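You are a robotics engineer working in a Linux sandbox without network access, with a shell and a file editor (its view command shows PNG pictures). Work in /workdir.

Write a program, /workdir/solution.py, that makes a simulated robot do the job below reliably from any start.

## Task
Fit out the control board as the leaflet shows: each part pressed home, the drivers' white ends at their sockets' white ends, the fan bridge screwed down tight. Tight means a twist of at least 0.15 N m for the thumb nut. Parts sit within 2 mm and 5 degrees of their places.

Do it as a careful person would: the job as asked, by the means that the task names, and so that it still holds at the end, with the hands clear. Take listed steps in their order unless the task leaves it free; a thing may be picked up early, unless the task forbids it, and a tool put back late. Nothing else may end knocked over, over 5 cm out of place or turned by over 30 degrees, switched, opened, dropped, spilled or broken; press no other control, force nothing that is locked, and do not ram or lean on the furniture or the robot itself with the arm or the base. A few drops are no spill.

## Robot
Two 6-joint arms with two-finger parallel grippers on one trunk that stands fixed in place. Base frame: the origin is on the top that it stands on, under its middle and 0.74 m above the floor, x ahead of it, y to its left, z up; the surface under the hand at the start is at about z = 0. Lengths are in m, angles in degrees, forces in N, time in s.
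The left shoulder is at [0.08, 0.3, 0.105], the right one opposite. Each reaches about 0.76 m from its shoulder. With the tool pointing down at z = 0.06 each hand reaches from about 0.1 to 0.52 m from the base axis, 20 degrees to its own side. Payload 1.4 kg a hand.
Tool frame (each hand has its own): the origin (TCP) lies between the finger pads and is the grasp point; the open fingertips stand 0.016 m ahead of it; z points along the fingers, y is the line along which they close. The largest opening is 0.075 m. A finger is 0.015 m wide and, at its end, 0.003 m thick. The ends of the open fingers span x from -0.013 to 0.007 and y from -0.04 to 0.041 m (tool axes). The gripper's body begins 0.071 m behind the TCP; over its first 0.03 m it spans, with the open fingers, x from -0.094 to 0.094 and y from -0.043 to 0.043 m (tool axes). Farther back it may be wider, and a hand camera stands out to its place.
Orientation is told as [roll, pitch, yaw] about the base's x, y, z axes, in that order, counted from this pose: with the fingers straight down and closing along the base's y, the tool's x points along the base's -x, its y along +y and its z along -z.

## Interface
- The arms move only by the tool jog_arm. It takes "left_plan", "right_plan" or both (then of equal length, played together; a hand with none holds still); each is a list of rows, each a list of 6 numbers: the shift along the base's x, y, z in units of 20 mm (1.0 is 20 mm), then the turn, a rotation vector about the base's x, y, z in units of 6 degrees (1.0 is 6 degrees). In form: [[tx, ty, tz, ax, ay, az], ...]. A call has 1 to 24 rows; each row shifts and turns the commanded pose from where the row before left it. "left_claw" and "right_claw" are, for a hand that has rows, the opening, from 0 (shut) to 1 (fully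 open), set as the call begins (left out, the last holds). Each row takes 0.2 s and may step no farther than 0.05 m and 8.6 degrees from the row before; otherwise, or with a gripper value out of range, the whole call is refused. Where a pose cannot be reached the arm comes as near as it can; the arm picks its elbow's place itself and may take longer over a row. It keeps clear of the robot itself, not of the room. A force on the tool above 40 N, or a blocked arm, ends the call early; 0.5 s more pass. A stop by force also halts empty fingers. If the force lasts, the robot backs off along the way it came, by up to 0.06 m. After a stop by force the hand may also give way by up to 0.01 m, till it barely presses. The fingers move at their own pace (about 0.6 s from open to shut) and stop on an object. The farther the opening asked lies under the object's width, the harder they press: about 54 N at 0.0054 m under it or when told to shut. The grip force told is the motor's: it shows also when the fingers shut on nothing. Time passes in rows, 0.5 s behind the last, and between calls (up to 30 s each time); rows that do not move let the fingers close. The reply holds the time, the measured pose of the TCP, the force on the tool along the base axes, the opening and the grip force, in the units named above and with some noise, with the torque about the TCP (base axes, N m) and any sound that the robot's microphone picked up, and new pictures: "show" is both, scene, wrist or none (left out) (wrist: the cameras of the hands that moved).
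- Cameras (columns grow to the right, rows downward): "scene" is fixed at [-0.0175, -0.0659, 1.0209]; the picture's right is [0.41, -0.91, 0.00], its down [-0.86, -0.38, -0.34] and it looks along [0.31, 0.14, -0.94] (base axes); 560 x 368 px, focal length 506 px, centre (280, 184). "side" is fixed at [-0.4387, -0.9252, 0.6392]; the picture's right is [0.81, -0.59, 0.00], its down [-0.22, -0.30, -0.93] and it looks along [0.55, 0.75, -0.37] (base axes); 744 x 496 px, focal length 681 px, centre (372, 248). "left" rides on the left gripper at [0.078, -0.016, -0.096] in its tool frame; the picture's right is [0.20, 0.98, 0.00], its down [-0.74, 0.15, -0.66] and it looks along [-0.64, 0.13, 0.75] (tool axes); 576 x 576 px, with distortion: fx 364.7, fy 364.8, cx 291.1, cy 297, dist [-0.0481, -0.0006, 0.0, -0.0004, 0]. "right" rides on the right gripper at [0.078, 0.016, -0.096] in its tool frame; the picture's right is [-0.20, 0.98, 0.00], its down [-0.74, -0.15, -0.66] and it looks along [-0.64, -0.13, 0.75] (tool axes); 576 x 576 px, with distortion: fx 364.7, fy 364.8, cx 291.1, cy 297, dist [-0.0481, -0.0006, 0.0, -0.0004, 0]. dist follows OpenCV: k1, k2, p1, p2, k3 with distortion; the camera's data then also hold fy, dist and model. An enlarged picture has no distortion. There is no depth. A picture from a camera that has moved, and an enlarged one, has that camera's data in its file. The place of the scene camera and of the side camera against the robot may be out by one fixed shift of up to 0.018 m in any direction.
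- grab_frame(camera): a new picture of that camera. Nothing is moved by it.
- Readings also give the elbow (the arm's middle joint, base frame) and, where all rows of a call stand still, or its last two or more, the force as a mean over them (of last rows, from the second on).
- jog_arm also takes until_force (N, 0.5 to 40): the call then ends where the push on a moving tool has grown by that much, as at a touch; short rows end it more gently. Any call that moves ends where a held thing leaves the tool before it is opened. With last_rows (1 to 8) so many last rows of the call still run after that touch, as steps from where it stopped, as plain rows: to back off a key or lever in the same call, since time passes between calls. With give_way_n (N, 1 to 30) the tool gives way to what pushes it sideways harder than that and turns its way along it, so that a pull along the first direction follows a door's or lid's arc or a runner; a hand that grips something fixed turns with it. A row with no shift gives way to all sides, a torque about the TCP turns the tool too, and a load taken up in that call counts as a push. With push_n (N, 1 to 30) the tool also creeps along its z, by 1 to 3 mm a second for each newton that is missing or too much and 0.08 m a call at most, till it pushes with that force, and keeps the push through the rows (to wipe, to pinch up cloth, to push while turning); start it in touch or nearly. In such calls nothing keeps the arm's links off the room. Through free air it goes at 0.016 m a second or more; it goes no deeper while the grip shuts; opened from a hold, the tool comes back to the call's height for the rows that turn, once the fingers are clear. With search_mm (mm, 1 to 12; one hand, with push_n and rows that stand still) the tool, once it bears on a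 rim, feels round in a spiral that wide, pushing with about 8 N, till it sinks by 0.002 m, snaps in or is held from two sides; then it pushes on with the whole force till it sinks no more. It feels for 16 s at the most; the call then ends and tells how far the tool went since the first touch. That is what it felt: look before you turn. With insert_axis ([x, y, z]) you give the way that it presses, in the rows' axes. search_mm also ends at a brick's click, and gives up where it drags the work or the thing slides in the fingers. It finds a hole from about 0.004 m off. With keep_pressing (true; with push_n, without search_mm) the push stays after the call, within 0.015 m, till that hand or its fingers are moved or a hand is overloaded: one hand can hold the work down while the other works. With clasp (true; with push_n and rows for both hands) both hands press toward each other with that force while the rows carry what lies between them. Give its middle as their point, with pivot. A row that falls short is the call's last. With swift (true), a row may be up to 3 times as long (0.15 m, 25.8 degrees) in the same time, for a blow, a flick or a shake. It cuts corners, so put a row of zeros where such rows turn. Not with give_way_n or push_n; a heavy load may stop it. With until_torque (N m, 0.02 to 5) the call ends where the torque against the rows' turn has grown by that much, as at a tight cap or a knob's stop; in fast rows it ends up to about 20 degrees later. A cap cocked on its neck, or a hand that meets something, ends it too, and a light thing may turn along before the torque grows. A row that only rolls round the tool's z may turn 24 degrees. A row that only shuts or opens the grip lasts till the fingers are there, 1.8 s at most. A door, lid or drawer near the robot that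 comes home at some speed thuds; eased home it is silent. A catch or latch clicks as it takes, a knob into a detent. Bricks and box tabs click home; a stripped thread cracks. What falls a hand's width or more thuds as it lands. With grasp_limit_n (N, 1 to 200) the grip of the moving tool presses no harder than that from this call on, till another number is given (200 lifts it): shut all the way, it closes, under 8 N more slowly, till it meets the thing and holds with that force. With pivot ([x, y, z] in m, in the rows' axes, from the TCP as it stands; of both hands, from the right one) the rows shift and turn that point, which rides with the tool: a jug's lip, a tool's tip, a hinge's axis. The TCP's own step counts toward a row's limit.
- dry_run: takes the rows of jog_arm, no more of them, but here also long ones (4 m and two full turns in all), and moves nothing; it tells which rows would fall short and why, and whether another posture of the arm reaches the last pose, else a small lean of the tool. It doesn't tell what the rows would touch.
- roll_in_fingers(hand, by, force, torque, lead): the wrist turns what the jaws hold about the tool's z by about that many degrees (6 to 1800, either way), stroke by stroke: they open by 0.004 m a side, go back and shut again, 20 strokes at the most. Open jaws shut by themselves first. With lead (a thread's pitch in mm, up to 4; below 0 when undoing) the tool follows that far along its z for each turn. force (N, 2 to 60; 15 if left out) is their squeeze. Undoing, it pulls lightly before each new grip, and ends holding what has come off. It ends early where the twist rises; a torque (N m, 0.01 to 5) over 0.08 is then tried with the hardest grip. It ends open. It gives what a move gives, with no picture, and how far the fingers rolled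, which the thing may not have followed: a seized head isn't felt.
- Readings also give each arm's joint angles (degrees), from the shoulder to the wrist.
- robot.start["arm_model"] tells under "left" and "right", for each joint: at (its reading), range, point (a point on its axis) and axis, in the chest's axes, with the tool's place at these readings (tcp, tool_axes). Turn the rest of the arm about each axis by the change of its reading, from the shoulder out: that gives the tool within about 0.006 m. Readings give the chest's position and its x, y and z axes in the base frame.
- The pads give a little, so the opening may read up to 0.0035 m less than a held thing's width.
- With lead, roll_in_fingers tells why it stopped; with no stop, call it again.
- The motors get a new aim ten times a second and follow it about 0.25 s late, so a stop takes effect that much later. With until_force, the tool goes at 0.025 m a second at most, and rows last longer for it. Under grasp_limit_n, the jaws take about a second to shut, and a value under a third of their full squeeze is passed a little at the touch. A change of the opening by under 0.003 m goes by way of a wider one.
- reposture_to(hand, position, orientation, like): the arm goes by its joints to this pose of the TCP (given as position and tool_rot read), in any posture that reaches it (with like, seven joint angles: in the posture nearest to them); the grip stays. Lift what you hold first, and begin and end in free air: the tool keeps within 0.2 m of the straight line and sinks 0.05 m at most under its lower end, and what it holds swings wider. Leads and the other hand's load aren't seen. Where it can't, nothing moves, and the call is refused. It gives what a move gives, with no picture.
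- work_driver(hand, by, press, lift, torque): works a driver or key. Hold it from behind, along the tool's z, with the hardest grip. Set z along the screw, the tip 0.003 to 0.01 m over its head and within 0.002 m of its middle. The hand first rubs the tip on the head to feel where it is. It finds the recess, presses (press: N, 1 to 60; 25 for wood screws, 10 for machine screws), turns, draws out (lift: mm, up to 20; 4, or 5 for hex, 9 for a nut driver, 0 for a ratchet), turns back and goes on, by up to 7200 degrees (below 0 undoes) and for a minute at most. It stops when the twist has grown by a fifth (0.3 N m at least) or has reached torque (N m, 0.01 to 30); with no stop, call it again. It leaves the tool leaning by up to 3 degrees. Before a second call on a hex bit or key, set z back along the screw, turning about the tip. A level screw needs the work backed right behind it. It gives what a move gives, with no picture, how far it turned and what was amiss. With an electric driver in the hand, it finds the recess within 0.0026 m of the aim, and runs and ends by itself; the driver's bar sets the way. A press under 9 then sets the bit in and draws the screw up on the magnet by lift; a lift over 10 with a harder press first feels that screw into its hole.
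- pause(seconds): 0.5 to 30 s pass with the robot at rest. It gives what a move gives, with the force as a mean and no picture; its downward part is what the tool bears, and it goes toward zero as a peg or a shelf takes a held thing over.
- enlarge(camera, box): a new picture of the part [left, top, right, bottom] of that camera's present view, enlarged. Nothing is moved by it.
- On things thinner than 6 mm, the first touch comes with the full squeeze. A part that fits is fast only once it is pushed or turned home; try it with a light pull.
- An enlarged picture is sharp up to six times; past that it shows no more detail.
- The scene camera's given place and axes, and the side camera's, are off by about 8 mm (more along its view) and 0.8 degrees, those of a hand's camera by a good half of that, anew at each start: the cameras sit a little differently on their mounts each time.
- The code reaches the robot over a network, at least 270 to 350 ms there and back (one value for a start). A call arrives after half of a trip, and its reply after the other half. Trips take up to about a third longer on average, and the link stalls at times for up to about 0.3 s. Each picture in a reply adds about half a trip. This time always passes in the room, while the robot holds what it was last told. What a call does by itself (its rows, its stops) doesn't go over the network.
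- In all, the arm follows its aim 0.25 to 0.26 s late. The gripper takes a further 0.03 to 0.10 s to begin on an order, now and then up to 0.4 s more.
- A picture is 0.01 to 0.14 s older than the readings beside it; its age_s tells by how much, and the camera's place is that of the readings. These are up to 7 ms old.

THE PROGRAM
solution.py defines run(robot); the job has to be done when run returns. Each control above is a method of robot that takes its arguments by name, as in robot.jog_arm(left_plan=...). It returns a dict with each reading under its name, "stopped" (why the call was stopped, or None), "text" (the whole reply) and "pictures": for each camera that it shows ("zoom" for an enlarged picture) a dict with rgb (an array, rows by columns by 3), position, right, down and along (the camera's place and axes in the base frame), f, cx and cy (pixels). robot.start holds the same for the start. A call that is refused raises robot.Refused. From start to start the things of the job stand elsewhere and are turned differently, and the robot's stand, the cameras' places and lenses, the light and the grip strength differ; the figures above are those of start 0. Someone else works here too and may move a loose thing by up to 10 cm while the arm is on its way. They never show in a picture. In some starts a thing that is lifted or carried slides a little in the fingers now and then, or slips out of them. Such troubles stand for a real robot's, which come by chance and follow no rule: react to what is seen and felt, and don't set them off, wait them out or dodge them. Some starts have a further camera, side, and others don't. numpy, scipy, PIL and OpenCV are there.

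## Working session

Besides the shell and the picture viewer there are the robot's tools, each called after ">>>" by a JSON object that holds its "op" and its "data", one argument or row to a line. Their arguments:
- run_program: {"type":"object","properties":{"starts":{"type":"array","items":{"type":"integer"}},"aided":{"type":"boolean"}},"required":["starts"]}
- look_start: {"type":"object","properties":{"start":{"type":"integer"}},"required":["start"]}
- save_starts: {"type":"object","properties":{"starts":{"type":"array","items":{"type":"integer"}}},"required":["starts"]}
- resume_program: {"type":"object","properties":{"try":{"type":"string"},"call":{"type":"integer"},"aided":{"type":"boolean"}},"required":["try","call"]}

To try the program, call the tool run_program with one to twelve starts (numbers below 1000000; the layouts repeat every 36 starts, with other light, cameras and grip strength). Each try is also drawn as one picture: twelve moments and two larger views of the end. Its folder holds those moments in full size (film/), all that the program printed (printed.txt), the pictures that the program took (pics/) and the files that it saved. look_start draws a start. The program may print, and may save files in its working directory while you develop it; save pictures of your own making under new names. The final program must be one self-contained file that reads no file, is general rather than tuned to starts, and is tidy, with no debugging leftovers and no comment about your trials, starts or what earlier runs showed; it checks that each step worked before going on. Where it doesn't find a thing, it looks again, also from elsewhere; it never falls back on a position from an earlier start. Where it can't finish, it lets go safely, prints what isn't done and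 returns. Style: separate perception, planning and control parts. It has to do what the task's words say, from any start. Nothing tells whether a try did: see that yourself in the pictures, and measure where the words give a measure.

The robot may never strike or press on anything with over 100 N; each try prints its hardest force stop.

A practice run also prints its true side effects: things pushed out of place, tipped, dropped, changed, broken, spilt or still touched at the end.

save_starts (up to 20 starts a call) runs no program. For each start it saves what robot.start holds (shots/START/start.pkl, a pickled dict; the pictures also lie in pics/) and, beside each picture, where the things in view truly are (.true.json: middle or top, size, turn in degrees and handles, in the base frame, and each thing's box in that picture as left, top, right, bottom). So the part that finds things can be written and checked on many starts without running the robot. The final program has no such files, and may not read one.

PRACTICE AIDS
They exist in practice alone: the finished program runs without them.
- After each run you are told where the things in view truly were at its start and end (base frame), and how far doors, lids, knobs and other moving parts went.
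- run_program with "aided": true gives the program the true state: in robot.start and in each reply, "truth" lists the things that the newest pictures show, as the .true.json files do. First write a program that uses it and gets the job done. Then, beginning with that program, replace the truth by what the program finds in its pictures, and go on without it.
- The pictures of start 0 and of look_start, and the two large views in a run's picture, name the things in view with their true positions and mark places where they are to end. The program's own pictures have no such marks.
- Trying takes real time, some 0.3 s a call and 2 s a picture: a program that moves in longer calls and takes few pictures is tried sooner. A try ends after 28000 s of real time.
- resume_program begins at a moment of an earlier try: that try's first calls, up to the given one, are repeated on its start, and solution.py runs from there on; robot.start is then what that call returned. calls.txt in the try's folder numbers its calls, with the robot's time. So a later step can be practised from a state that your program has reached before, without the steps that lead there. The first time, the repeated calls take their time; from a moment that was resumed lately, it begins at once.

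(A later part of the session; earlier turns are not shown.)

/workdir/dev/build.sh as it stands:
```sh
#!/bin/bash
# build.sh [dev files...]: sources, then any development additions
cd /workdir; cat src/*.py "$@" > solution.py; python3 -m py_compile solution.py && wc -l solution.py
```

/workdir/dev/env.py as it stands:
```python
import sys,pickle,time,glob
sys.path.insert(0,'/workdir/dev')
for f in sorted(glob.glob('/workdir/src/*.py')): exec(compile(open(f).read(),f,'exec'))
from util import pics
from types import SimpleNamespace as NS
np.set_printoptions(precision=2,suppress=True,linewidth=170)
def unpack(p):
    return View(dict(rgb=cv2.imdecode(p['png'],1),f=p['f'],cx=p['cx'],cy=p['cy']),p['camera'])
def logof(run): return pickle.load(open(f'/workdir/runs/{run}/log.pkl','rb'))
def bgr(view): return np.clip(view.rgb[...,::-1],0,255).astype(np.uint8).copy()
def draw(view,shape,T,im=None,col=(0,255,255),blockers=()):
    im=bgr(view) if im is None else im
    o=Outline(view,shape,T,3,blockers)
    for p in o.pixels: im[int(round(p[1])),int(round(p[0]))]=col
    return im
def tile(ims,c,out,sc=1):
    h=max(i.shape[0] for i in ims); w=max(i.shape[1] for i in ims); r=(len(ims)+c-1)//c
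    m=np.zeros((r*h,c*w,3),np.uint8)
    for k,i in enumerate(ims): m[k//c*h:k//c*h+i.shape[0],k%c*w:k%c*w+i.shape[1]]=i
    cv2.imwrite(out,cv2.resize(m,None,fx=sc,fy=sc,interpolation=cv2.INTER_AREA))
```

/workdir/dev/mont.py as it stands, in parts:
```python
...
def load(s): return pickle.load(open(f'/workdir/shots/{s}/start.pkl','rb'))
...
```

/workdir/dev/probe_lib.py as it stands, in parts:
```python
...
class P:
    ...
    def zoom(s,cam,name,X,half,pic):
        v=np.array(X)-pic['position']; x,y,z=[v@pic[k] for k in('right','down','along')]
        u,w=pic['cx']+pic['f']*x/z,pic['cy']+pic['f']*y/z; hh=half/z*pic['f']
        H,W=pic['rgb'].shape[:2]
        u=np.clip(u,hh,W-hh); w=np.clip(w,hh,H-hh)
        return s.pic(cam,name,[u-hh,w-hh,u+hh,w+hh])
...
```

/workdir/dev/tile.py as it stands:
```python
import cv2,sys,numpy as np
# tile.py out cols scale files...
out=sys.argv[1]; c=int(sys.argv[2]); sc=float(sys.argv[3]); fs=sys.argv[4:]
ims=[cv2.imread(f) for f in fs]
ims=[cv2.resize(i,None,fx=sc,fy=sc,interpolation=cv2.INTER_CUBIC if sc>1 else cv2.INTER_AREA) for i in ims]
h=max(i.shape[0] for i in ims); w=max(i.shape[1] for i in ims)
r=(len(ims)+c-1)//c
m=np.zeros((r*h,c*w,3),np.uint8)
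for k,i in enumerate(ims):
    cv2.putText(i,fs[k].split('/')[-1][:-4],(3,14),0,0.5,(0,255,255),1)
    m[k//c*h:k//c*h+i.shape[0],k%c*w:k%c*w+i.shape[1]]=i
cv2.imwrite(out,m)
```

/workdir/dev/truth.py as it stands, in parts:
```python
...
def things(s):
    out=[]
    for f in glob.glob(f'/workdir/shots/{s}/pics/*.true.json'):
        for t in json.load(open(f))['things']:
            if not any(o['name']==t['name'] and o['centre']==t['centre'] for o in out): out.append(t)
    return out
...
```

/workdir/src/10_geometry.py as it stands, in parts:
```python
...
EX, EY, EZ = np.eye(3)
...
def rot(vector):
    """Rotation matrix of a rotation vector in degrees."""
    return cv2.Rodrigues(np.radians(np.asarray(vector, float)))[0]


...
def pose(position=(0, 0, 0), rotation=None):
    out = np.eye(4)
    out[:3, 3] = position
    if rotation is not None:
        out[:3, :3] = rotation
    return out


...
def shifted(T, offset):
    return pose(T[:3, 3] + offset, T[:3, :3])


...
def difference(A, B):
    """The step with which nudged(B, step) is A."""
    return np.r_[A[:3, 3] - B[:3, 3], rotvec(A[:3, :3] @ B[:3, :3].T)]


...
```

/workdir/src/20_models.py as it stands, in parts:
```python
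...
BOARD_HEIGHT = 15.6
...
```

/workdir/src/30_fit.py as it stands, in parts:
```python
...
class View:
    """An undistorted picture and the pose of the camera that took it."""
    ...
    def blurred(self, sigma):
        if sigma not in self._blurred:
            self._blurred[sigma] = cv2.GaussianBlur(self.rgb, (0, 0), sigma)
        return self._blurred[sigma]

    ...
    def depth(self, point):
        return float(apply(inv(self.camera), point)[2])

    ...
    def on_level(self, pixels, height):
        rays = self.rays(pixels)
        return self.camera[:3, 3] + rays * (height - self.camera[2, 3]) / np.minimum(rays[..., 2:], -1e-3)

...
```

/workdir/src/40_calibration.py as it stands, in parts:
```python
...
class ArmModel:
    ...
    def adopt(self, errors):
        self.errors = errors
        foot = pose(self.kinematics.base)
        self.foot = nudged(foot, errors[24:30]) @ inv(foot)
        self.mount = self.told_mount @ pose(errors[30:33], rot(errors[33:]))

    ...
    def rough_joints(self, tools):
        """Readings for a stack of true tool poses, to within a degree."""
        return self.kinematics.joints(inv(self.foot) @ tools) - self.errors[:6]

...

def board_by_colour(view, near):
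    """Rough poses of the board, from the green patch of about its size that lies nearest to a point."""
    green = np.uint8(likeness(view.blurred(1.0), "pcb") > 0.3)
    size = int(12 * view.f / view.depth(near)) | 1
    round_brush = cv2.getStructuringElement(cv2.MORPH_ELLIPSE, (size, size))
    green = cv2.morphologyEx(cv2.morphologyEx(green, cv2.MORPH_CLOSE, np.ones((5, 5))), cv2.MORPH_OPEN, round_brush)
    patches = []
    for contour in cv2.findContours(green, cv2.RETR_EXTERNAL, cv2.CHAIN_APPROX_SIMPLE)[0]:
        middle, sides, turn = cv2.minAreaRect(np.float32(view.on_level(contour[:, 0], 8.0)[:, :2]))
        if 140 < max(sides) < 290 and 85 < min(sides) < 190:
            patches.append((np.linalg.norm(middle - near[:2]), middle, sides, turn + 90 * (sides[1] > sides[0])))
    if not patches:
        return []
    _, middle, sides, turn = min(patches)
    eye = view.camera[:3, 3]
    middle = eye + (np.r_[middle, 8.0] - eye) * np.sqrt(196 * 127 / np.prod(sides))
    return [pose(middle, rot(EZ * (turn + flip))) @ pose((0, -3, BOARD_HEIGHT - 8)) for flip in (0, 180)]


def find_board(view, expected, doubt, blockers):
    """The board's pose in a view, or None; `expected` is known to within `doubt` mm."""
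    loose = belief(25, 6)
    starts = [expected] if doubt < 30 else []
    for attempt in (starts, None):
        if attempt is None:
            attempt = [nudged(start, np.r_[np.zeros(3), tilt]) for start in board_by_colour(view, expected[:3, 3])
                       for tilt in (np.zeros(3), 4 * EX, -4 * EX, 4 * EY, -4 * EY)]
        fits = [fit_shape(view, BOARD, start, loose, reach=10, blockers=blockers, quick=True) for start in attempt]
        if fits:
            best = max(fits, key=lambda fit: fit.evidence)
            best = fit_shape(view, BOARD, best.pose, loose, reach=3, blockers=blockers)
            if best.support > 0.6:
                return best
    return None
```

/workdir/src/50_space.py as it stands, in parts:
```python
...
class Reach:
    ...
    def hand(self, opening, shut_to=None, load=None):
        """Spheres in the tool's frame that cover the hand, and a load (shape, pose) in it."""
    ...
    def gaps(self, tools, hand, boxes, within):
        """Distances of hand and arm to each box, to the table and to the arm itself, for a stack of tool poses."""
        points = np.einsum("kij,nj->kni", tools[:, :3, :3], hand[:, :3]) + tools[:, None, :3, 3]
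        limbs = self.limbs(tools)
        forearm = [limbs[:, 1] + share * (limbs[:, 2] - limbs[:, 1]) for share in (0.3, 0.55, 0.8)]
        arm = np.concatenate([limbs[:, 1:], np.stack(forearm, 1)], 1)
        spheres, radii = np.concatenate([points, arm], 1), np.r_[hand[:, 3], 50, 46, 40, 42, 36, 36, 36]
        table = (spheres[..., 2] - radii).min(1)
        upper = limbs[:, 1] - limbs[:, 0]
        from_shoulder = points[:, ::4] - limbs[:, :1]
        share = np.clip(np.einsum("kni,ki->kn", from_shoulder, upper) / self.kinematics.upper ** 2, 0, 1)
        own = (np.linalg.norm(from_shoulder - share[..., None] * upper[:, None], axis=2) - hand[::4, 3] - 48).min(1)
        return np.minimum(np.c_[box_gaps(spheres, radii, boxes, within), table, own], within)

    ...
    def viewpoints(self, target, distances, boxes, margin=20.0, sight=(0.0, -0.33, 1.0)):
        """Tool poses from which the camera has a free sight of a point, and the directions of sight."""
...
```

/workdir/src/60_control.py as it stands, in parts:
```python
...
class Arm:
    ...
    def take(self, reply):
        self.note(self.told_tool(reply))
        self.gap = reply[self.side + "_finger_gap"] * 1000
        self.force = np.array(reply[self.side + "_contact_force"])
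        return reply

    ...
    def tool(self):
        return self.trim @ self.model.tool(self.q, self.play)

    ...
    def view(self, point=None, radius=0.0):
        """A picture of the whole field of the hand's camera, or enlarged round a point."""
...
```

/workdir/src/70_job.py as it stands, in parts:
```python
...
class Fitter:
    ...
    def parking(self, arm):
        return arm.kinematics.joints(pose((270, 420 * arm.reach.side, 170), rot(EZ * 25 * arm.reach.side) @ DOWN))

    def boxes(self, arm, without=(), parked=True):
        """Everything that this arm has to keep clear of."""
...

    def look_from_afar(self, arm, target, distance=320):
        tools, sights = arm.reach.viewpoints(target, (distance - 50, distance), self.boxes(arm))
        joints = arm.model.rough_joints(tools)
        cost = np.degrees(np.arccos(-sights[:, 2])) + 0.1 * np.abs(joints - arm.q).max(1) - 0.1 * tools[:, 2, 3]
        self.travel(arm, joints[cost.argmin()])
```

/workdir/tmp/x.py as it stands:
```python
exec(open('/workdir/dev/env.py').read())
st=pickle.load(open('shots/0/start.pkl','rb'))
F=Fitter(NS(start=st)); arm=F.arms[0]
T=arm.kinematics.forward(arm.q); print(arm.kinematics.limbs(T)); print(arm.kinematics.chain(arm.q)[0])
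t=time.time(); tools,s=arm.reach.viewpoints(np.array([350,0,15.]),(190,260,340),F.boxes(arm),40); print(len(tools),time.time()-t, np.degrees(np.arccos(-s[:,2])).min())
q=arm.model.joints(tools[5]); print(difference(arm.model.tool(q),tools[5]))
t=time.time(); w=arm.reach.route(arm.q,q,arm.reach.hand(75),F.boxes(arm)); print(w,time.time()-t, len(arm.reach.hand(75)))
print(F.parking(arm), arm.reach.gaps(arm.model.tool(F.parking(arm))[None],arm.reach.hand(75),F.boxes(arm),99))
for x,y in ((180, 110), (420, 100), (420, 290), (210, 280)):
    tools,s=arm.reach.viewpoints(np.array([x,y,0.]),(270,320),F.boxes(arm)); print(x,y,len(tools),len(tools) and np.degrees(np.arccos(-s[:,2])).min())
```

```bash
cd /workdir; sed -i 's/- hand\[::4, 3\] - 48)/- hand[::4, 3] - 38)/' src/50_space.py; cat >> tmp/x.py <<'E'
from truth import things
pts=np.array([t['centre'] for s in range(36) for t in things(s) if t['name'] in ('stepper driver','terminal plug','blade fuse','plug-in relay','thumb nut')])*1000
near=pts[np.hypot(pts[:,0]-60,abs(pts[:,1])-300)<190]; print(np.round(near[np.argsort(np.hypot(near[:,0]-60,abs(near[:,1])-300))][:14]))
for x,y in ((130,200),(150,300),(180,350),(100,150),(210,280),(250,300)):
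  for d in (170,220,270,320,380):
    tools,s=arm.reach.viewpoints(np.array([x,y,0.]),(d,),F.boxes(arm),12); print(x,y,d,len(tools),len(tools) and np.round(np.degrees(np.arccos(-s[:,2])).min()),end=' | ')
  print()
E
python3 tmp/x.py | tail -26
```

```text
 [ 63.53   4.2  102.25  55.11 118.14  82.92]] 0.08293390274047852 300
[-29.01   3.7   90.56  85.74  90.    -4.  ] [[99.   99.   99.   99.   99.   99.   99.   99.   99.   99.   99.   99.   99.   99.   99.   61.18]]
180 110 97 5.133882393454964
420 100 242 5.133882393455036
420 290 264 5.133882393454964
210 280 0 0
[[ 130. -317.   12.]
 [ 146. -285.    2.]
 [ 139.  239.   12.]
 [ 133. -227.    2.]
 [ 157.  241.   12.]
 [ 174.  265.   17.]
 [ 143. -214.   17.]
 [ 167.  238.   12.]
 [ 135.  201.   12.]
 [ 130. -197.    2.]
 [ 167. -233.   12.]
 [ 182.  246.   12.]
 [ 189. -336.   11.]
 [ 179.  236.   12.]]
130 200 170 0 0 | 130 200 220 38 5.0 | 130 200 270 0 0 | 130 200 320 0 0 | 130 200 380 0 0 | 
150 300 170 0 0 | 150 300 220 2 13.0 | 150 300 270 0 0 | 150 300 320 0 0 | 150 300 380 0 0 | 
180 350 170 0 0 | 180 350 220 54 5.0 | 180 350 270 0 0 | 180 350 320 0 0 | 180 350 380 0 0 | 
100 150 170 0 0 | 100 150 220 95 5.0 | 100 150 270 0 0 | 100 150 320 0 0 | 100 150 380 0 0 | 
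210 280 170 0 0 | 210 280 220 100 5.0 | 210 280 270 0 0 | 210 280 320 0 0 | 210 280 380 0 0 | 
250 300 170 0 0 | 250 300 220 161 5.0 | 250 300 270 36 11.0 | 250 300 320 0 0 | 250 300 380 0 0 | 
```

```bash
cd /workdir; python3 - <<'E'
s=open('src/70_job.py').read()
s=s.replace('''    def look_from_afar(self, arm, target, distance=320):
        tools, sights = arm.reach.viewpoints(target, (distance - 50, distance), self.boxes(arm))''','''    def look_from_afar(self, arm, target):
        tools, sights = arm.reach.viewpoints(target, (220, 245, 280, 320), self.boxes(arm), 14)''').replace("- 0.1 * tools[:, 2, 3]","- 0.25 * (tools @ arm.model.mount)[:, 2, 3]")
open('src/70_job.py','w').write(s)
E
dev/build.sh dev/hooks.py dev/e1.py
```

```text
1365 solution.py
```

>>> {"op": "run_program", "data": {
  "starts": [0,3,5,7]
}}

```text
start 0: the program crashed; ended at 61 s after 37 calls; force stops 0; side effects: none; picture: runs/011_start0/film.png
truly, at the start (base frame, m): fan bridge middle [0.453, 0.127, 0.008], turned 101.0 degrees; stepper driver middle [0.291, 0.238, 0.017], turned 28.0 degrees; stepper driver middle [0.267, 0.121, 0.012], turned -52.0 degrees; stepper driver middle [0.182, 0.246, 0.012], turned 24.0 degrees; stepper driver middle [0.338, 0.126, 0.012], turned -175.0 degrees; terminal plug middle [0.501, -0.259, 0.012], turned 7.0 degrees; terminal plug middle [0.445, -0.151, 0.012], turned -171.0 degrees; blade fuse middle [0.474, -0.299, 0.002], turned -112.0 degrees; blade fuse middle [0.459, -0.068, 0.002], turned 24.0 degrees; plug-in relay middle [0.376, -0.153, 0.017], turned -44.0 degrees; thumb nut middle [0.123, -0.168, 0.011], turned 16.0 degrees; thumb nut middle [0.465, -0.009, 0.011], turned 38.0 degrees; parts stand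 middle [0.29, -0.23, 0.008], turned -90.0 degrees; antistatic pad middle [0.286, 0.222, 0.003], turned -87.0 degrees; magnifying glass middle [0.57, 0.33, 0.009], turned 176.0 degrees; turntable platter middle [0.408, 0.465, 0.018], turned 20.0 degrees
truly, at the end (base frame, m): fan bridge middle [0.453, 0.127, 0.008], turned 101.0 degrees; stepper driver middle [0.291, 0.238, 0.017], turned 28.0 degrees; stepper driver middle [0.267, 0.121, 0.012], turned -52.0 degrees; stepper driver middle [0.182, 0.246, 0.012], turned 24.0 degrees; stepper driver middle [0.338, 0.126, 0.012], turned -175.0 degrees; terminal plug middle [0.501, -0.259, 0.012], turned 7.0 degrees; terminal plug middle [0.445, -0.151, 0.012], turned -171.0 degrees; blade fuse middle [0.474, -0.299, 0.002], turned -112.0 degrees; blade fuse middle [0.459, -0.068, 0.002], turned 24.0 degrees; plug-in relay middle [0.376, -0.153, 0.017], turned -44.0 degrees; thumb nut middle [0.123, -0.168, 0.011], turned 16.0 degrees; thumb nut middle [0.465, -0.009, 0.011], turned 38.0 degrees; scrap tray middle [0.275, -0.42, 0.014], turned -90.0 degrees; new hotend middle [0.268, -0.527, 0.011], turned -96.0 degrees; antistatic pad middle [0.286, 0.222, 0.003], turned -87.0 degrees; parts stand middle [0.29, -0.23, 0.008], turned -90.0 degrees
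left gripper [ 13.1   0.8 -12.    0.1  -0.2   0.2] 0.56
right gripper [ 7.9  1.5 -6.9 -0.1  0.2 -0.2] 0.53
left board [30.  8. 75. 82. 70. 90.] doubt 99.0 None
left board [ 24.  -7.  97.  68.  65. 105.] doubt 99.0 None
left board [ 30. -19. 109.  59.  70.  90.] doubt 99.0 None
left board [ 14. -11. 109.  62.  53.  73.] doubt 99.0 (array([ -0.1, -22.9,  13.2,  -4. ,  -0.6, -86.8]), 0.79)
left board [ 68.   8.  79.  82. 109.  24.] doubt 39.7 None
left board [ 69.  21.  80.  73. 118.   5.] doubt 41.4 None
left board [ 76.  30.  76.  79. 128. -32.] doubt 46.7 None
left board [ 72.  15.  92.  65. 121. -44.] doubt 42.2 None
left board [ 71.  24.  78.  76. 120. -64.] doubt 43.2 None
left board [ 75.  28.  77.  80. 127. -81.] doubt 46.4 None
left board [  77.   24.   84.   75.  129. -106.] doubt 46.3 None
left board [  78.    5.   90.   76.  126. -104.] doubt 48.3 None
left board [  74.    7.  106.   55.  125. -109.] doubt 42.2 None
left board [ 76.  11. 103.  57. 128. -80.] doubt 43.7 None
left board [ 78.  -4. 126.  35. 130. -79.] doubt 42.3 None
left board [ 75.   8. 106.  54. 126. -60.] doubt 42.7 None
Traceback (most recent call last):
  File "solution.py", line 1346, in run
    F.calibrate()
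    ~~~~~~~~~~~^^
  File "solution.py", line 1283, in calibrate
    raise Setback("the board was not found")
<run_path>.Setback: the board was not found

start 3: the program crashed; ended at 62 s after 37 calls; force stops 0; side effects: none; picture: runs/011_start3/film.png
truly, at the start (base frame, m): fan bridge middle [0.413, 0.196, 0.008], turned -97.0 degrees; stepper driver middle [0.377, 0.235, 0.008], turned -9.0 degrees; stepper driver middle [0.222, 0.129, 0.012], turned 27.0 degrees; stepper driver middle [0.264, 0.347, 0.012], turned -108.0 degrees; stepper driver middle [0.319, 0.168, 0.017], turned 143.0 degrees; terminal plug middle [0.477, -0.263, 0.012], turned -100.0 degrees; terminal plug middle [0.437, -0.141, 0.012], turned -30.0 degrees; blade fuse middle [0.229, -0.028, 0.002], turned -6.0 degrees; blade fuse middle [0.403, -0.234, 0.005], turned 101.0 degrees; plug-in relay middle [0.252, -0.229, 0.011], turned 20.0 degrees; thumb nut middle [0.453, -0.057, 0.011], turned -98.0 degrees; thumb nut middle [0.171, -0.075, 0.011], turned 57.0 degrees; parts stand middle [0.355, -0.256, 0.008], turned -74.0 degrees; antistatic pad middle [0.3, 0.23, 0.003], turned -93.0 degrees; magnifying glass middle [0.57, 0.33, 0.009], turned 176.0 degrees; turntable platter middle [0.408, 0.465, 0.018], turned 20.0 degrees
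truly, at the end (base frame, m): fan bridge middle [0.413, 0.196, 0.008], turned -97.0 degrees; stepper driver middle [0.377, 0.235, 0.008], turned -9.0 degrees; stepper driver middle [0.264, 0.347, 0.012], turned -108.0 degrees; terminal plug middle [0.477, -0.263, 0.012], turned -100.0 degrees; terminal plug middle [0.437, -0.141, 0.012], turned -30.0 degrees; blade fuse middle [0.229, -0.028, 0.002], turned -6.0 degrees; blade fuse middle [0.403, -0.234, 0.005], turned 101.0 degrees; plug-in relay middle [0.252, -0.229, 0.011], turned 20.0 degrees; thumb nut middle [0.453, -0.057, 0.011], turned -98.0 degrees; thumb nut middle [0.171, -0.075, 0.011], turned 57.0 degrees; scrap tray middle [0.275, -0.42, 0.014], turned -90.0 degrees; new hotend middle [0.268, -0.527, 0.011], turned -96.0 degrees; parts stand middle [0.355, -0.256, 0.008], turned -74.0 degrees; extruder body middle [0.301, -0.635, 0.022], turned -90.0 degrees; antistatic pad middle [0.3, 0.23, 0.003], turned -93.0 degrees; clogged hotend middle [0.268, -0.729, 0.011], turned -82.0 degrees
left gripper [ 2.5 -1.  -4.8  0.1  0.2  0. ] 0.52
right gripper [ 8.3 -2.6 -4.8  0.3 -0.3  0. ] 0.55
left board [18. 12. 79. 82. 58. 76.] doubt 99.0 None
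left board [ 22.  -6.  99.  66.  64. 103.] doubt 99.0 None
left board [ 40.  10.  72.  82.  83. 100.] doubt 99.0 None
left board [ 28. -17. 110.  58.  69.  88.] doubt 99.0 (array([  1.1, -29.6,  12.9,   0.4,  -3.4, -92. ]), 0.83)
left board [ 65.  30.  64.  80. 114.  41.] doubt 37.3 None
left board [ 71.  24.  76.  72. 120.   7.] doubt 38.9 None
left board [ 79.  34.  73.  79. 130. -30.] doubt 45.4 None
left board [ 75.  25.  78.  75. 122. -61.] doubt 40.9 None
left board [ 79.  30.  77.  78. 129. -79.] doubt 44.4 None
left board [  74.   28.   72.   82.  122. -108.] doubt 41.5 None
left board [  79.    8.  107.   53.  128. -105.] doubt 38.6 None
left board [ 74.   7. 103.  55. 120. -86.] doubt 35.4 None
left board [ 80.  11. 105.  52. 130. -56.] doubt 39.7 None
left board [ 76.  19.  89.  64. 124. -41.] doubt 39.7 None
left board [ 64.  22.  74.  75. 106. -57.] doubt 33.9 None
left board [ 76.   2.  91.  73. 120. -84.] doubt 38.3 None
Traceback (most recent call last):
  File "solution.py", line 1346, in run
    F.calibrate()
    ~~~~~~~~~~~^^
  File "solution.py", line 1283, in calibrate
    raise Setback("the board was not found")
<run_path>.Setback: the board was not found

start 5: the program crashed; ended at 138 s after 58 calls; force stops 0; side effects: none; picture: runs/011_start5/film.png
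truly, at the start (base frame, m): fan bridge middle [0.555, 0.233, 0.008], turned -173.0 degrees; stepper driver middle [0.348, 0.198, 0.012], turned 162.0 degrees; stepper driver middle [0.218, 0.098, 0.012], turned 9.0 degrees; stepper driver middle [0.301, 0.276, 0.008], turned -134.0 degrees; stepper driver middle [0.331, 0.131, 0.012], turned 13.0 degrees; terminal plug middle [0.13, -0.317, 0.012], turned 84.0 degrees; terminal plug middle [0.392, -0.335, 0.012], turned 12.0 degrees; blade fuse middle [0.414, -0.161, 0.002], turned -78.0 degrees; blade fuse middle [0.246, 0.075, 0.002], turned 51.0 degrees; plug-in relay middle [0.442, -0.049, 0.017], turned 116.0 degrees; thumb nut middle [0.186, 0.06, 0.011], turned 34.0 degrees; thumb nut middle [0.207, -0.096, 0.011], turned -27.0 degrees; parts stand middle [0.29, -0.23, 0.008], turned -90.0 degrees; magnifying glass middle [0.57, 0.33, 0.009], turned 176.0 degrees; turntable platter middle [0.408, 0.465, 0.018], turned 20.0 degrees; planet gear middle [0.258, 0.401, 0.007], turned -24.0 degrees
truly, at the end (base frame, m): fan bridge middle [0.555, 0.233, 0.008], turned -173.0 degrees; stepper driver middle [0.348, 0.198, 0.012], turned 162.0 degrees; stepper driver middle [0.218, 0.098, 0.012], turned 9.0 degrees; stepper driver middle [0.301, 0.276, 0.008], turned -134.0 degrees; stepper driver middle [0.331, 0.131, 0.012], turned 13.0 degrees; terminal plug middle [0.13, -0.317, 0.012], turned 84.0 degrees; terminal plug middle [0.392, -0.335, 0.012], turned 12.0 degrees; blade fuse middle [0.414, -0.161, 0.002], turned -78.0 degrees; blade fuse middle [0.246, 0.075, 0.002], turned 51.0 degrees; plug-in relay middle [0.442, -0.049, 0.017], turned 116.0 degrees; thumb nut middle [0.186, 0.06, 0.011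], turned 34.0 degrees; thumb nut middle [0.207, -0.096, 0.011], turned -27.0 degrees; planet gear middle [0.258, 0.401, 0.007], turned -24.0 degrees; planet gear middle [0.276, 0.476, 0.007], turned -46.0 degrees; turntable platter middle [0.408, 0.465, 0.018], turned 20.0 degrees; parts stand middle [0.29, -0.23, 0.008], turned -90.0 degrees
] doubt 2.6 (array([ 0.1,  1.5, -0.1, -0.3,  0.2, -0.1]), 0.82)
left board [ 28.  38.  71.  81.  65. 105.] doubt 2.5 (array([-2.2,  0.4,  0.1, -0.1,  0.2,  0. ]), 0.84)
left board [  7.   3. 105.  66.  42.  56.] doubt 2.6 (array([ 1.9,  0.4,  1.6,  0. , -0.2,  0.2]), 0.86)
right board [25.  8. 79. 81. 69. 84.] doubt 135.4 (array([ 5.4,  3.2,  4.8,  0.4,  0.1, -3.7]), 0.79)
right board [ 61.  22.  75.  76. 114.  41.] doubt 18.1 (array([-0.8, -0.3,  2.5,  0.5, -0. ,  0.1]), 0.83)
right board [ 43. -33. 124.  52.  89. -58.] doubt 11.4 (array([-0.5, -0.4,  0.2,  0.1,  0.6,  0. ]), 0.83)
right board [  79.   18.   97.   69.  132. -101.] doubt 5.6 (array([-1.1,  0.8,  0.8, -0.2,  0.7,  0.2]), 0.84)
right board [  0.   4. 103.  72.  42.  53.] doubt 4.9 (array([-1.4,  0.2, -0.9, -0.3,  0.2,  0.1]), 0.86)
right board [ 24. -22. 136.  29.  68. 107.] doubt 3.7 (array([-0.4,  0.8,  0.2,  0. ,  0.1,  0.2]), 0.85)
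right board [ 56.  31.  74.  78. 120. 100.] doubt 2.4 (array([-0.5, -0.8, -0.8, -0.2,  0.1, -0.1]), 0.77)
right board [ 35.  16.  94.  56.  63. -59.] doubt 2.3 (array([-0.3,  0.3, -0.6,  0.2,  0.1,  0. ]), 0.87)
right board [ 83.  17. 104.  60. 138. -42.] doubt 2.4 (array([-0.3, -0.2,  0.7,  0. , -0. ,  0. ]), 0.85)
calibrated 58 clock 137.6 wall 163.33182954788208 cpu 16.548833818
[[ 0.55  0.34 -0.7  -0.22  0.85  3.12]
 [ 0.25  0.36  0.4   0.24 -0.34 -0.03]
 [-0.1  -0.04 -0.02 -0.06 -0.04 -0.04]
 [ 0.   -0.42 -0.46 -0.6  -0.37 -0.11]
 [-0.05  0.17  0.14 -0.09 -1.15 -0.  ]
 [ 0.98 -2.91  7.13  0.32  0.38 -0.06]]
[[-0.63  0.14  0.16  0.88 -0.71 -3.91]
 [ 0.07  0.28 -0.22  0.14 -0.27 -0.1 ]
 [-0.15 -0.04 -0.05 -0.01 -0.03 -0.04]
 [ 0.   -0.11 -0.16 -0.64 -0.25  0.01]
 [ 0.05 -0.17 -3.51 -0.17 -0.92 -0.  ]
 [-0.38 -1.85 -0.04  0.5  -0.17 -0.03]]
[345.67 -19.35  15.6 ] -90.51608670418527
Traceback (most recent call last):
  File "solution.py", line 1354, in run
    F.look_from_afar(arm, np.array([x, y * s, 0.]))
    ~~~~~~~~~~~~~~~~^^^^^^^^^^^^^^^^^^^^^^^^^^^^^^^
  File "solution.py", line 1314, in look_from_afar
    self.travel(arm, joints[cost.argmin()])
    ~~~~~~~~~~~^^^^^^^^^^^^^^^^^^^^^^^^^^^^
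  File "solution.py", line 1265, in travel
    raise Setback(f"no clear way for the {mover.side} arm")
<run_path>.Setback: no clear way for the right arm

start 7: the program ran to its end; ended at 219 s after 103 calls; force stops 0; side effects: none; picture: runs/011_start7/film.png
truly, at the start (base frame, m): fan bridge middle [0.432, 0.255, 0.008], turned -89.0 degrees; stepper driver middle [0.467, 0.123, 0.012], turned 61.0 degrees; stepper driver middle [0.211, -0.054, 0.012], turned -152.0 degrees; stepper driver middle [0.219, 0.202, 0.017], turned -78.0 degrees; stepper driver middle [0.354, 0.127, 0.012], turned -54.0 degrees; terminal plug middle [0.284, -0.192, 0.012], turned -109.0 degrees; terminal plug middle [0.409, -0.139, 0.012], turned -150.0 degrees; blade fuse middle [0.471, -0.048, 0.002], turned -85.0 degrees; blade fuse middle [0.434, 0.077, 0.002], turned 44.0 degrees; plug-in relay middle [0.192, -0.126, 0.008], turned 180.0 degrees; thumb nut middle [0.467, 0.003, 0.011], turned -120.0 degrees; thumb nut middle [0.441, -0.263, 0.011], turned 16.0 degrees; magnifying glass middle [0.57, 0.33, 0.009], turned 176.0 degrees; turntable platter middle [0.408, 0.465, 0.018], turned 20.0 degrees; planet gear middle [0.258, 0.401, 0.007], turned -24.0 degrees; antistatic pad middle [0.235, 0.227, 0.003], turned -74.0 degrees
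truly, at the end (base frame, m): fan bridge middle [0.432, 0.255, 0.008], turned -89.0 degrees; stepper driver middle [0.467, 0.123, 0.012], turned 61.0 degrees; stepper driver middle [0.211, -0.054, 0.012], turned -152.0 degrees; stepper driver middle [0.219, 0.202, 0.017], turned -78.0 degrees; stepper driver middle [0.354, 0.127, 0.012], turned -54.0 degrees; terminal plug middle [0.284, -0.192, 0.012], turned -109.0 degrees; terminal plug middle [0.409, -0.139, 0.012], turned -150.0 degrees; blade fuse middle [0.471, -0.048, 0.002], turned -85.0 degrees; blade fuse middle [0.434, 0.077, 0.002], turned 44.0 degrees; plug-in relay middle [0.192, -0.126, 0.008], turned 180.0 degrees; thumb nut middle [0.467, 0.003, 0.011], turned -120.0 degrees; thumb nut middle [0.441, -0.263, 0.011], turned 16.0 degrees; antistatic pad middle [0.235, 0.227, 0.003], turned -74.0 degrees; scrap tray middle [0.275, -0.42, 0.014], turned -90.0 degrees; new hotend middle [0.268, -0.527, 0.011], turned -96.0 degrees; extruder body middle [0.301, -0.635, 0.022], turned -90.0 degrees
  90.  71.  77. 112.] doubt 144.1 None
right board [  8.  -2. 104.  65.  49.  87.] doubt 133.3 (array([-16.8,  -2.7,  18.6,   2.4,   0.1,   1.2]), 0.83)
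right board [ 59.  22.  73.  80. 111.  33.] doubt 41.5 None
right board [ 66.  17.  85.  72. 118.  -0.] doubt 45.8 None
right board [ 66.  16.  86.  72. 116. -18.] doubt 46.1 None
right board [ 75.  25.  84.  77. 128. -36.] doubt 49.0 None
right board [ 76.  28.  82.  80. 129. -57.] doubt 48.7 None
right board [ 75.  21.  90.  76. 127. -85.] doubt 47.0 None
right board [  76.   16.   97.   72.  130. -109.] doubt 45.7 None
right board [  61.   19.   78.   81.  107. -101.] doubt 43.1 (array([-6.8, 19.6, -0. ,  3. , -0.8, -0.5]), 0.86)
right board [  19.  -21.  114.   61.   62. -103.] doubt 18.2 (array([-1. , -2.9, -1.7, -0.1,  0.9,  0.5]), 0.86)
right board [ 81.  -8. 132.  35. 132. -79.] doubt 7.1 (array([-0.9, -0.5, -1.1,  0.3,  0.6, -0.2]), 0.83)
right board [ 54.  35.  64.  79. 111.  49.] doubt 4.2 (array([-0.7,  0.4,  0.2, -0.2, -0.1, -0.2]), 0.77)
right board [  5.   9. 113.  53.  39.  55.] doubt 3.3 (array([-0.1, -0.4,  0.1, -0.1,  0.3, -0.1]), 0.86)
right board [ 56. -27. 117.  57.  99.  77.] doubt 3.5 (array([ 0.1,  0.5, -0.2, -0.1,  0.1, -0.2]), 0.79)
calibrated 61 clock 131.8 wall 156.59261012077332 cpu 14.753487207
[[ 1.09 -0.4  -0.17 -3.23 -0.16 -2.46]
 [ 0.09  0.26  0.03 -0.   -0.35 -0.02]
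 [-0.16 -0.04 -0.02 -0.06 -0.05 -0.04]
 [ 0.   -0.37 -0.14 -0.4  -0.26 -0.02]
 [-0.08 -2.87  0.17  0.03 -0.37 -0.  ]
 [-2.76 -4.09 -6.75  0.01 -0.07 -0.08]]
[[-0.85  0.34  0.52 -0.35  2.65  0.6 ]
 [ 0.26  0.09  0.02  0.03 -0.11 -0.02]
 [-0.14 -0.04 -0.03 -0.04 -0.04 -0.03]
 [ 0.   -0.19 -0.1  -0.24 -0.14 -0.04]
 [ 0.08  2.87 -0.11 -0.03 -0.98 -0.  ]
 [ 1.25 -6.6   6.96  0.4   0.3   0.24]]
[353.32 -21.86  15.6 ] -91.45787123409826
surveyed 79 clock 171.6 wall 201.85972666740417
settle True 5 [-0.66  0.74 -1.87  0.23  0.53  0.11] [ 0.12 -0.29  0.14 -0.54  0.09 -1.03]
settle True 5 [-1.58  0.63  0.48  0.02  0.23  0.06] [-0.02  0.24  0.36  0.21 -0.25  1.14]
settle True 2 [-1.25 -1.32 -0.39 -0.02  0.12  0.05] [-0.06 -0.17 -0.93  0.5  -0.18  0.25]
settle True 3 [-2.9   0.01 -1.77  0.19  0.38 -0.26] [-0.07  0.15  0.55  0.18 -0.96  0.48]
settle True 5 [ 0.9   0.79 -0.86  0.09 -0.03  0.28] [ 0.21  0.22 -0.9  -0.31  0.23 -0.67]
settle True 3 [-2.5  -0.68 -0.08  0.22  0.13 -0.39] [ 0.07 -0.11 -0.62  0.53 -0.62 -0.3 ]
{-1: array([-0.38, -0.83, -0.75, -0.53, -0.34, -0.47]), 1: array([0.38, 1.09, 0.75, 0.53, 0.36, 0.35])}
```

```bash
cd /workdir; ls runs/011_start0/pics | head -12 | tr '\n' ' '; cat runs/011_start0/pics/005*.json | head -c 600; python3 dev/tile.py tmp/a.png 4 0.6 $(ls runs/011_start0/pics/*zoom*.png | sed -n '3,10p') $(ls runs/011_start3/pics/*zoom*.png | sed -n '3,4p;8,9p')
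```

```text
000_left.json 000_left.png 000_right.json 000_right.png 000_scene.json 000_scene.png 000_side.json 000_side.png 002_zoom.json 002_zoom.png 004_zoom.json 004_zoom.png cat: 'runs/011_start0/pics/005*.json': No such file or directory
```

View /workdir/tmp/a.png

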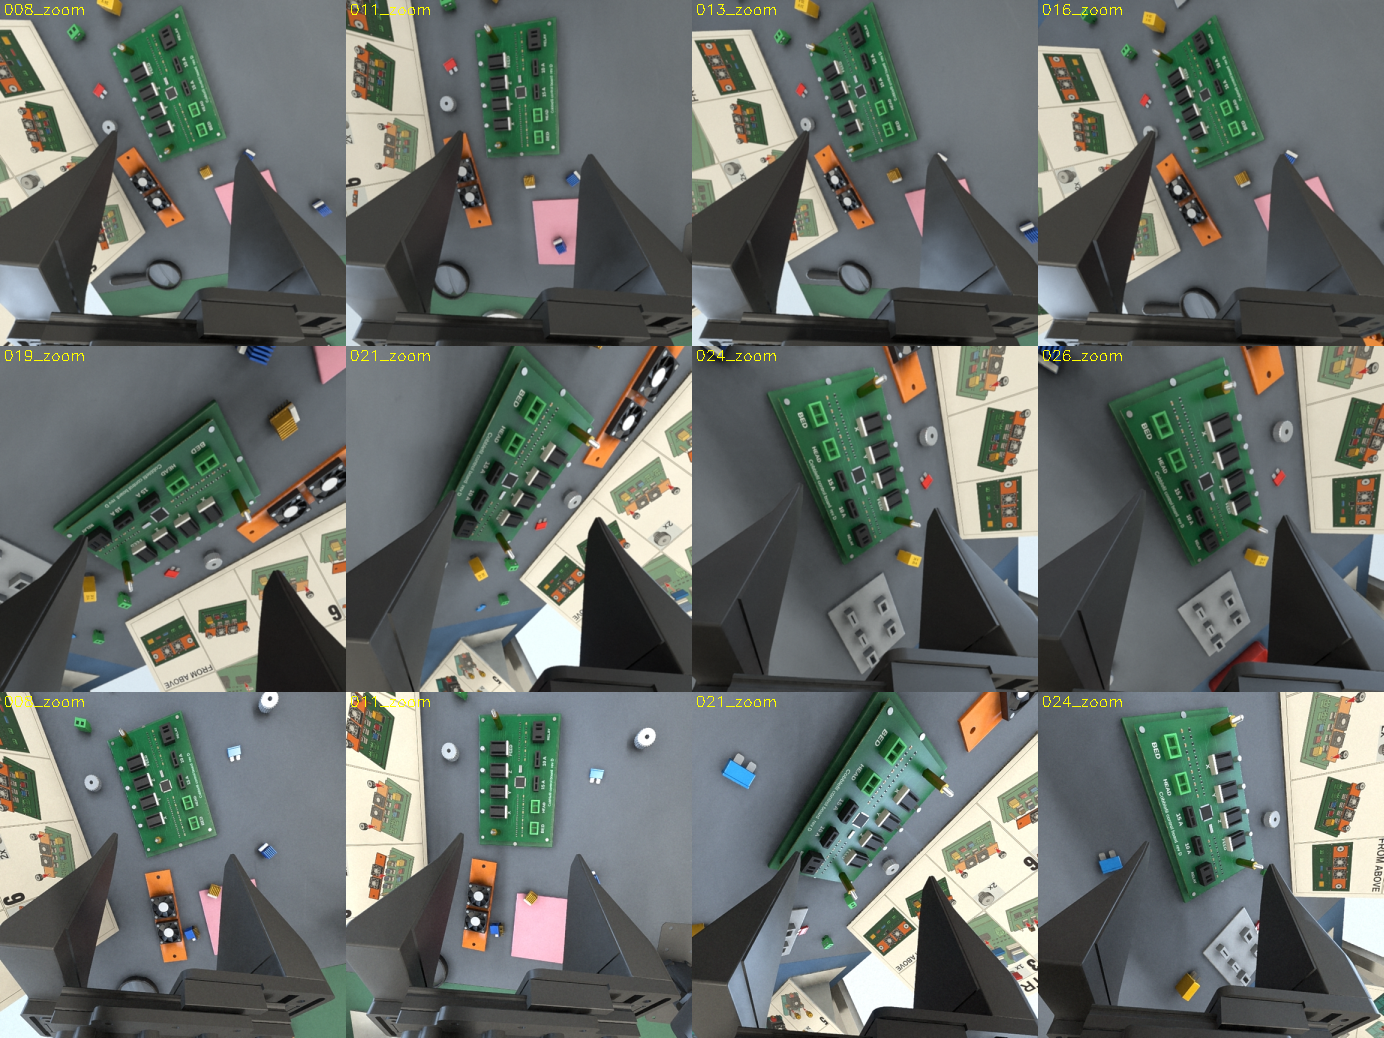

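```bash
cd /workdir; cat runs/011_start0/pics/008_zoom.json; python3 - <<'E'
s=open('src/40_calibration.py').read()
a=s.index('def board_by_colour'); b=s.index('def find_board')
s=s[:a]+'''def patches_of(mask, brush):
    """Outlines of the patches in a mask, with their holes filled and what is thinner than the brush cut off."""
    mask = cv2.morphologyEx(np.uint8(mask), cv2.MORPH_CLOSE, np.ones((5, 5)))
    cv2.drawContours(mask, cv2.findContours(mask, cv2.RETR_EXTERNAL, cv2.CHAIN_APPROX_SIMPLE)[0], -1, 1, cv2.FILLED)
    mask = cv2.morphologyEx(mask, cv2.MORPH_OPEN, cv2.getStructuringElement(cv2.MORPH_ELLIPSE, (int(brush) | 1,) * 2))
    return [contour[:, 0] for contour in cv2.findContours(mask, cv2.RETR_EXTERNAL, cv2.CHAIN_APPROX_SIMPLE)[0]]


def rectangle_round(points):
    """Pose and sides of the least rectangle round points that lie level; x runs along its long side."""
    middle, sides, turn = cv2.minAreaRect(np.float32(points[:, :2]))
    return pose((*middle, points[0, 2]), rot(EZ * (turn + 90 * (sides[1] > sides[0])))), np.array(sorted(sides)[::-1])


def board_by_colour(view, near):
    """Rough poses of the board, from the green patch of about its size that lies nearest to a point."""
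    image = view.blurred(1.0)
    green = image[..., 1] - np.maximum(image[..., 0], image[..., 2]) > 0.12 * image[..., 1] + 4
    patches = [rectangle_round(view.on_level(outline, 8.0)) for outline in patches_of(green, 10 * view.f / view.depth(near))]
    patches = [(where, sides) for where, sides in patches if 140 < sides[0] < 290 and 85 < sides[1] < 190]
    if not patches:
        return []
    where, sides = min(patches, key=lambda patch: np.linalg.norm(patch[0][:3, 3] - near))
    where = shifted(where, (where[:3, 3] - view.camera[:3, 3]) * (np.sqrt(197 * 128 / np.prod(sides)) - 1))
    return [where @ pose(rotation=rot(EZ * turn)) @ pose((0, -3, BOARD_HEIGHT - 8)) for turn in (0, 180)]


'''+s[b:]
open('src/40_calibration.py','w').write(s)
E
cat >> dev/env.py <<'E'
import json
def picfile(f):
    p=json.load(open(f[:-4]+'.json')); p['rgb']=cv2.imread(f)[...,::-1].copy()
    for k in('position','right','down','along'): p[k]=np.array(p[k])
    return p
E
cat > tmp/x.py <<'E'
exec(open('/workdir/dev/env.py').read())
for run in ('011_start0','011_start3','011_start7'):
  for f in sorted(glob.glob(f'runs/{run}/pics/*zoom.png'))[2:18]:
    v=View(picfile(f)); t=time.time(); B=pose((350,0,15),rot(-90*EZ))
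    st=board_by_colour(v,B[:3,3]); fit=find_board(v,B,99,[])
    print(f[5:],len(st),fit and (min([difference(s,fit.pose) for s in st],key=np.linalg.norm).round(1),round(fit.support,2)),'%.1f'%(time.time()-t))
E
python3 tmp/x.py
```

```text
{"position": [0.2789, 0.0135, 0.3687], "right": [-0.9285, 0.3157, -0.1952], "down": [0.2468, 0.918, 0.3107], "along": [0.2772, 0.2403, -0.9302], "f": 337.9, "cx": 290.8, "cy": 297.7, "age_s": 0.026}011_start0/pics/008_zoom.png 2 (array([ 0.1, -2.8, -7.7,  3.7, -0.8,  0.6]), 0.81) 0.3
011_start0/pics/011_zoom.png 2 (array([ 0.3, -3.2, -5.6,  3.9, -1.2,  0.3]), 0.82) 0.3
011_start0/pics/013_zoom.png 2 (array([ 1.1, -2.7, -2.2,  4.2, -1.9,  0.9]), 0.82) 0.4
011_start0/pics/016_zoom.png 2 (array([ 0.5, -3.7, -1.2,  3.1, -2. ,  0.3]), 0.79) 0.4
011_start0/pics/019_zoom.png 2 (array([-4.1,  0.7,  5.1,  4.4, -1.4,  2.6]), 0.83) 0.6
011_start0/pics/021_zoom.png 2 (array([-1.5, -5.7, -5.5,  4.7, -0.8,  2. ]), 0.81) 0.5
011_start0/pics/024_zoom.png 2 (array([ 0.6, -2.2,  1.8,  4.5, -0.8,  1.2]), 0.81) 0.5
011_start0/pics/026_zoom.png 2 (array([-1.4, -3.5,  6.4,  4.6, -1.2,  0.8]), 0.82) 0.6
011_start0/pics/029_zoom.png 2 (array([ 1.7, -3.8, -3.7,  4.4, -0.9,  0.2]), 0.79) 0.5
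011_start0/pics/031_zoom.png 2 (array([ 1.8, -3.6, -4.9,  4.7, -0.7,  0.4]), 0.76) 0.5
011_start0/pics/034_zoom.png 2 (array([ 2.7, -3.4, -6.1,  5. , -0.3,  0.3]), 0.75) 0.5
011_start0/pics/036_zoom.png 2 (array([ 0.9, -3.3, -4.8,  5.1, -1.5,  0.6]), 0.8) 0.5
011_start0/pics/039_zoom.png 2 (array([ 1.2, -4.1, -3.4,  5.2, -1.3,  0.6]), 0.76) 0.5
011_start0/pics/041_zoom.png 2 (array([ 0.8, -3.5, -0.7,  5.1, -1.4,  0.8]), 0.8) 0.5
011_start0/pics/044_zoom.png 2 (array([-2.3, -3. ,  7.8,  5.3, -2.2,  0.9]), 0.82) 0.5
011_start0/pics/046_zoom.png 2 (array([-1.5, -3.5,  6.5,  5. , -1.6,  0.9]), 0.81) 0.4
011_start3/pics/008_zoom.png 2 (array([ 1.9, -3. , -5.2,  2.9,  3.6, -0.3]), 0.85) 0.3
011_start3/pics/011_zoom.png 2 (array([ 1.8, -3.3, -6.1,  2.4,  3.6,  0. ]), 0.85) 0.3
011_start3/pics/013_zoom.png 2 (array([ 2.4, -2.4, -7.8,  2.8,  2.5,  0.1]), 0.8) 0.3
011_start3/pics/016_zoom.png 2 (array([ 1.4, -1.7, -1.2,  2. ,  2.4,  0.5]), 0.83) 0.3
011_start3/pics/019_zoom.png 2 (array([-0.2, -1.1, -0.2,  2.6,  0.2,  1.8]), 0.83) 0.5
011_start3/pics/021_zoom.png 2 None 0.2
011_start3/pics/024_zoom.png 2 (array([ 0.2, -3.7, -9.7,  2. , -0.8, -0.2]), 0.86) 0.5
011_start3/pics/026_zoom.png 2 (array([ 1.2, -2.3, -4.9,  2.5, -1.1,  0.5]), 0.83) 0.5
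011_start3/pics/029_zoom.png 2 (array([ 1.6, -1.7, -6.8,  2. , -1.5,  0.2]), 0.8) 0.4
011_start3/pics/031_zoom.png 2 (array([  0.5,  -0.9, -10.1,   2.4,  -0.9,   0.1]), 0.83) 0.3
011_start3/pics/034_zoom.png 2 (array([ 1.8, -2.3, -6.2,  2.3, -1. ,  0.2]), 0.78) 0.4
011_start3/pics/036_zoom.png 2 (array([ 0.9, -3.3, -3. ,  2.8, -0.5,  0.2]), 0.82) 0.4
011_start3/pics/039_zoom.png 2 (array([-1.4, -2.3,  3.6,  2.1, -0.4,  0.6]), 0.85) 0.6
011_start3/pics/041_zoom.png 2 (array([-1.6, -2.8,  3.3,  2.3, -0.3,  0.7]), 0.84) 0.4
011_start3/pics/044_zoom.png 2 (array([ 0.5, -3.7,  0.2,  3. ,  0.1, -0.1]), 0.84) 0.4
011_start3/pics/046_zoom.png 2 (array([ 1. , -2.8, -5.7,  2.5, -0.3,  0.2]), 0.81) 0.4
011_start7/pics/008_zoom.png 2 (array([ -2. ,  -2.8, -11.4,  -1. ,  -4.4,  -0.1]), 0.83) 0.2
011_start7/pics/011_zoom.png 2 (array([ -0.7,  -2.9, -13.9,  -0.8,  -4.9,  -0.1]), 0.8) 0.2
011_start7/pics/013_zoom.png 2 (array([ 0.4,  1.8, -9.9, -1.5, -4.5, -0.1]), 0.78) 0.2
011_start7/pics/016_zoom.png 2 (array([-1.7, -3.5, -6.4, -0.1, -5.5,  0. ]), 0.83) 0.4
011_start7/pics/020_zoom.png 2 (array([  2.8,  -0.9, -18.8,  -1.7,  -0. ,  -0.6]), 0.84) 0.5
011_start7/pics/023_zoom.png 2 (array([ 0.4, -2. , -3.9, -1.4, -2.1, -0.2]), 0.85) 0.5
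011_start7/pics/025_zoom.png 2 (array([-1.1,  1.3, -0.6, -1.2, -3.9,  0.5]), 0.85) 0.5
011_start7/pics/028_zoom.png 0 None 0.0
011_start7/pics/032_zoom.png 2 (array([-0.3, -3. , -6.2, -0.3, -5.2, -0.1]), 0.86) 0.5
011_start7/pics/034_zoom.png 2 None 0.6
011_start7/pics/037_zoom.png 0 None 0.0
011_start7/pics/041_zoom.png 2 (array([  0.4,   2.5, -10. ,  -2.7,  -0.4,   0.2]), 0.84) 0.3
011_start7/pics/044_zoom.png 2 (array([ -0.2,   1.7, -12. ,  -2.5,  -0.6,  -0. ]), 0.83) 0.3
011_start7/pics/046_zoom.png 2 (array([-0.2,  3.7, -7.6, -2.5, -0. , -0. ]), 0.83) 0.3
011_start7/pics/049_zoom.png 0 None 0.0
011_start7/pics/051_zoom.png 2 (array([ 0.9,  2.8, -6.2, -1.7, -2.3, -1.2]), 0.82) 0.5
```

```bash
cd /workdir; cat > tmp/x.py <<'E'
exec(open('/workdir/dev/env.py').read())
L=logof('011_start5'); st=pickle.load(open('shots/5/start.pkl','rb')); F=Fitter(NS(start=st))
b=[k for t,k in L if t=='board'][0]; F.calibration.board=b['board']
last=[k for t,k in L if t=='call' and 'left_position' in k['reply']][-1]['reply']
for a,e in zip(F.arms,b['errors']): a.model.adopt(e); a.take(last); print(a.q, F.parking(a))
arm=F.arms[1]
tools, sights = arm.reach.viewpoints(np.array([180,-110,0.]), (220, 245, 280, 320), F.boxes(arm), 14)
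joints = arm.model.rough_joints(tools)
cost = np.degrees(np.arccos(-sights[:, 2])) + 0.1 * np.abs(joints - arm.q).max(1) - 0.25 * (tools @ arm.model.mount)[:, 2, 3]
g=joints[cost.argmin()]; print(g)
for q in np.linspace(arm.q,g,10):
    G=arm.reach.gaps(arm.model.tool(q)[None],arm.reach.hand(75),F.boxes(arm),60)[0]; print(q,G.argmin(),len(G),G.min())
E
python3 tmp/x.py
```

```text
[-28.83   4.36  90.02  85.92  90.02  -3.83] [-29.06   3.7   90.49  85.81  90.    -4.05]
[ 83.15  17.77 103.86  60.68 138.05 -41.34] [-28.99   3.67  90.54  85.81  90.    -3.98]
[  89.71  -31.54  123.39   79.46  108.42 -108.09]
[ 83.15  17.77 103.86  60.68 138.05 -41.34] 0 40 24.03697402764177
[ 83.88  12.29 106.03  62.77 134.75 -48.75] 9 40 18.495161040985465
[ 84.61   6.81 108.2   64.85 131.46 -56.17] 9 40 11.89367612366675
[ 85.34   1.34 110.37  66.94 128.17 -63.59] 9 40 5.766335284511982
[ 86.06  -4.14 112.54  69.03 124.88 -71.01] 9 40 3.3339107010508613
[ 86.79  -9.62 114.71  71.11 121.59 -78.42] 9 40 3.502209408071124
[ 87.52 -15.1  116.88  73.2  118.3  -85.84] 9 40 1.8357362385922684
[ 88.25 -20.58 119.05  75.28 115.01 -93.26] 9 40 11.877089072466532
[  88.98  -26.06  121.22   77.37  111.72 -100.67] 9 40 29.103483613819265
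[  89.71  -31.54  123.39   79.46  108.42 -108.09] 9 40 49.32194609398216
```

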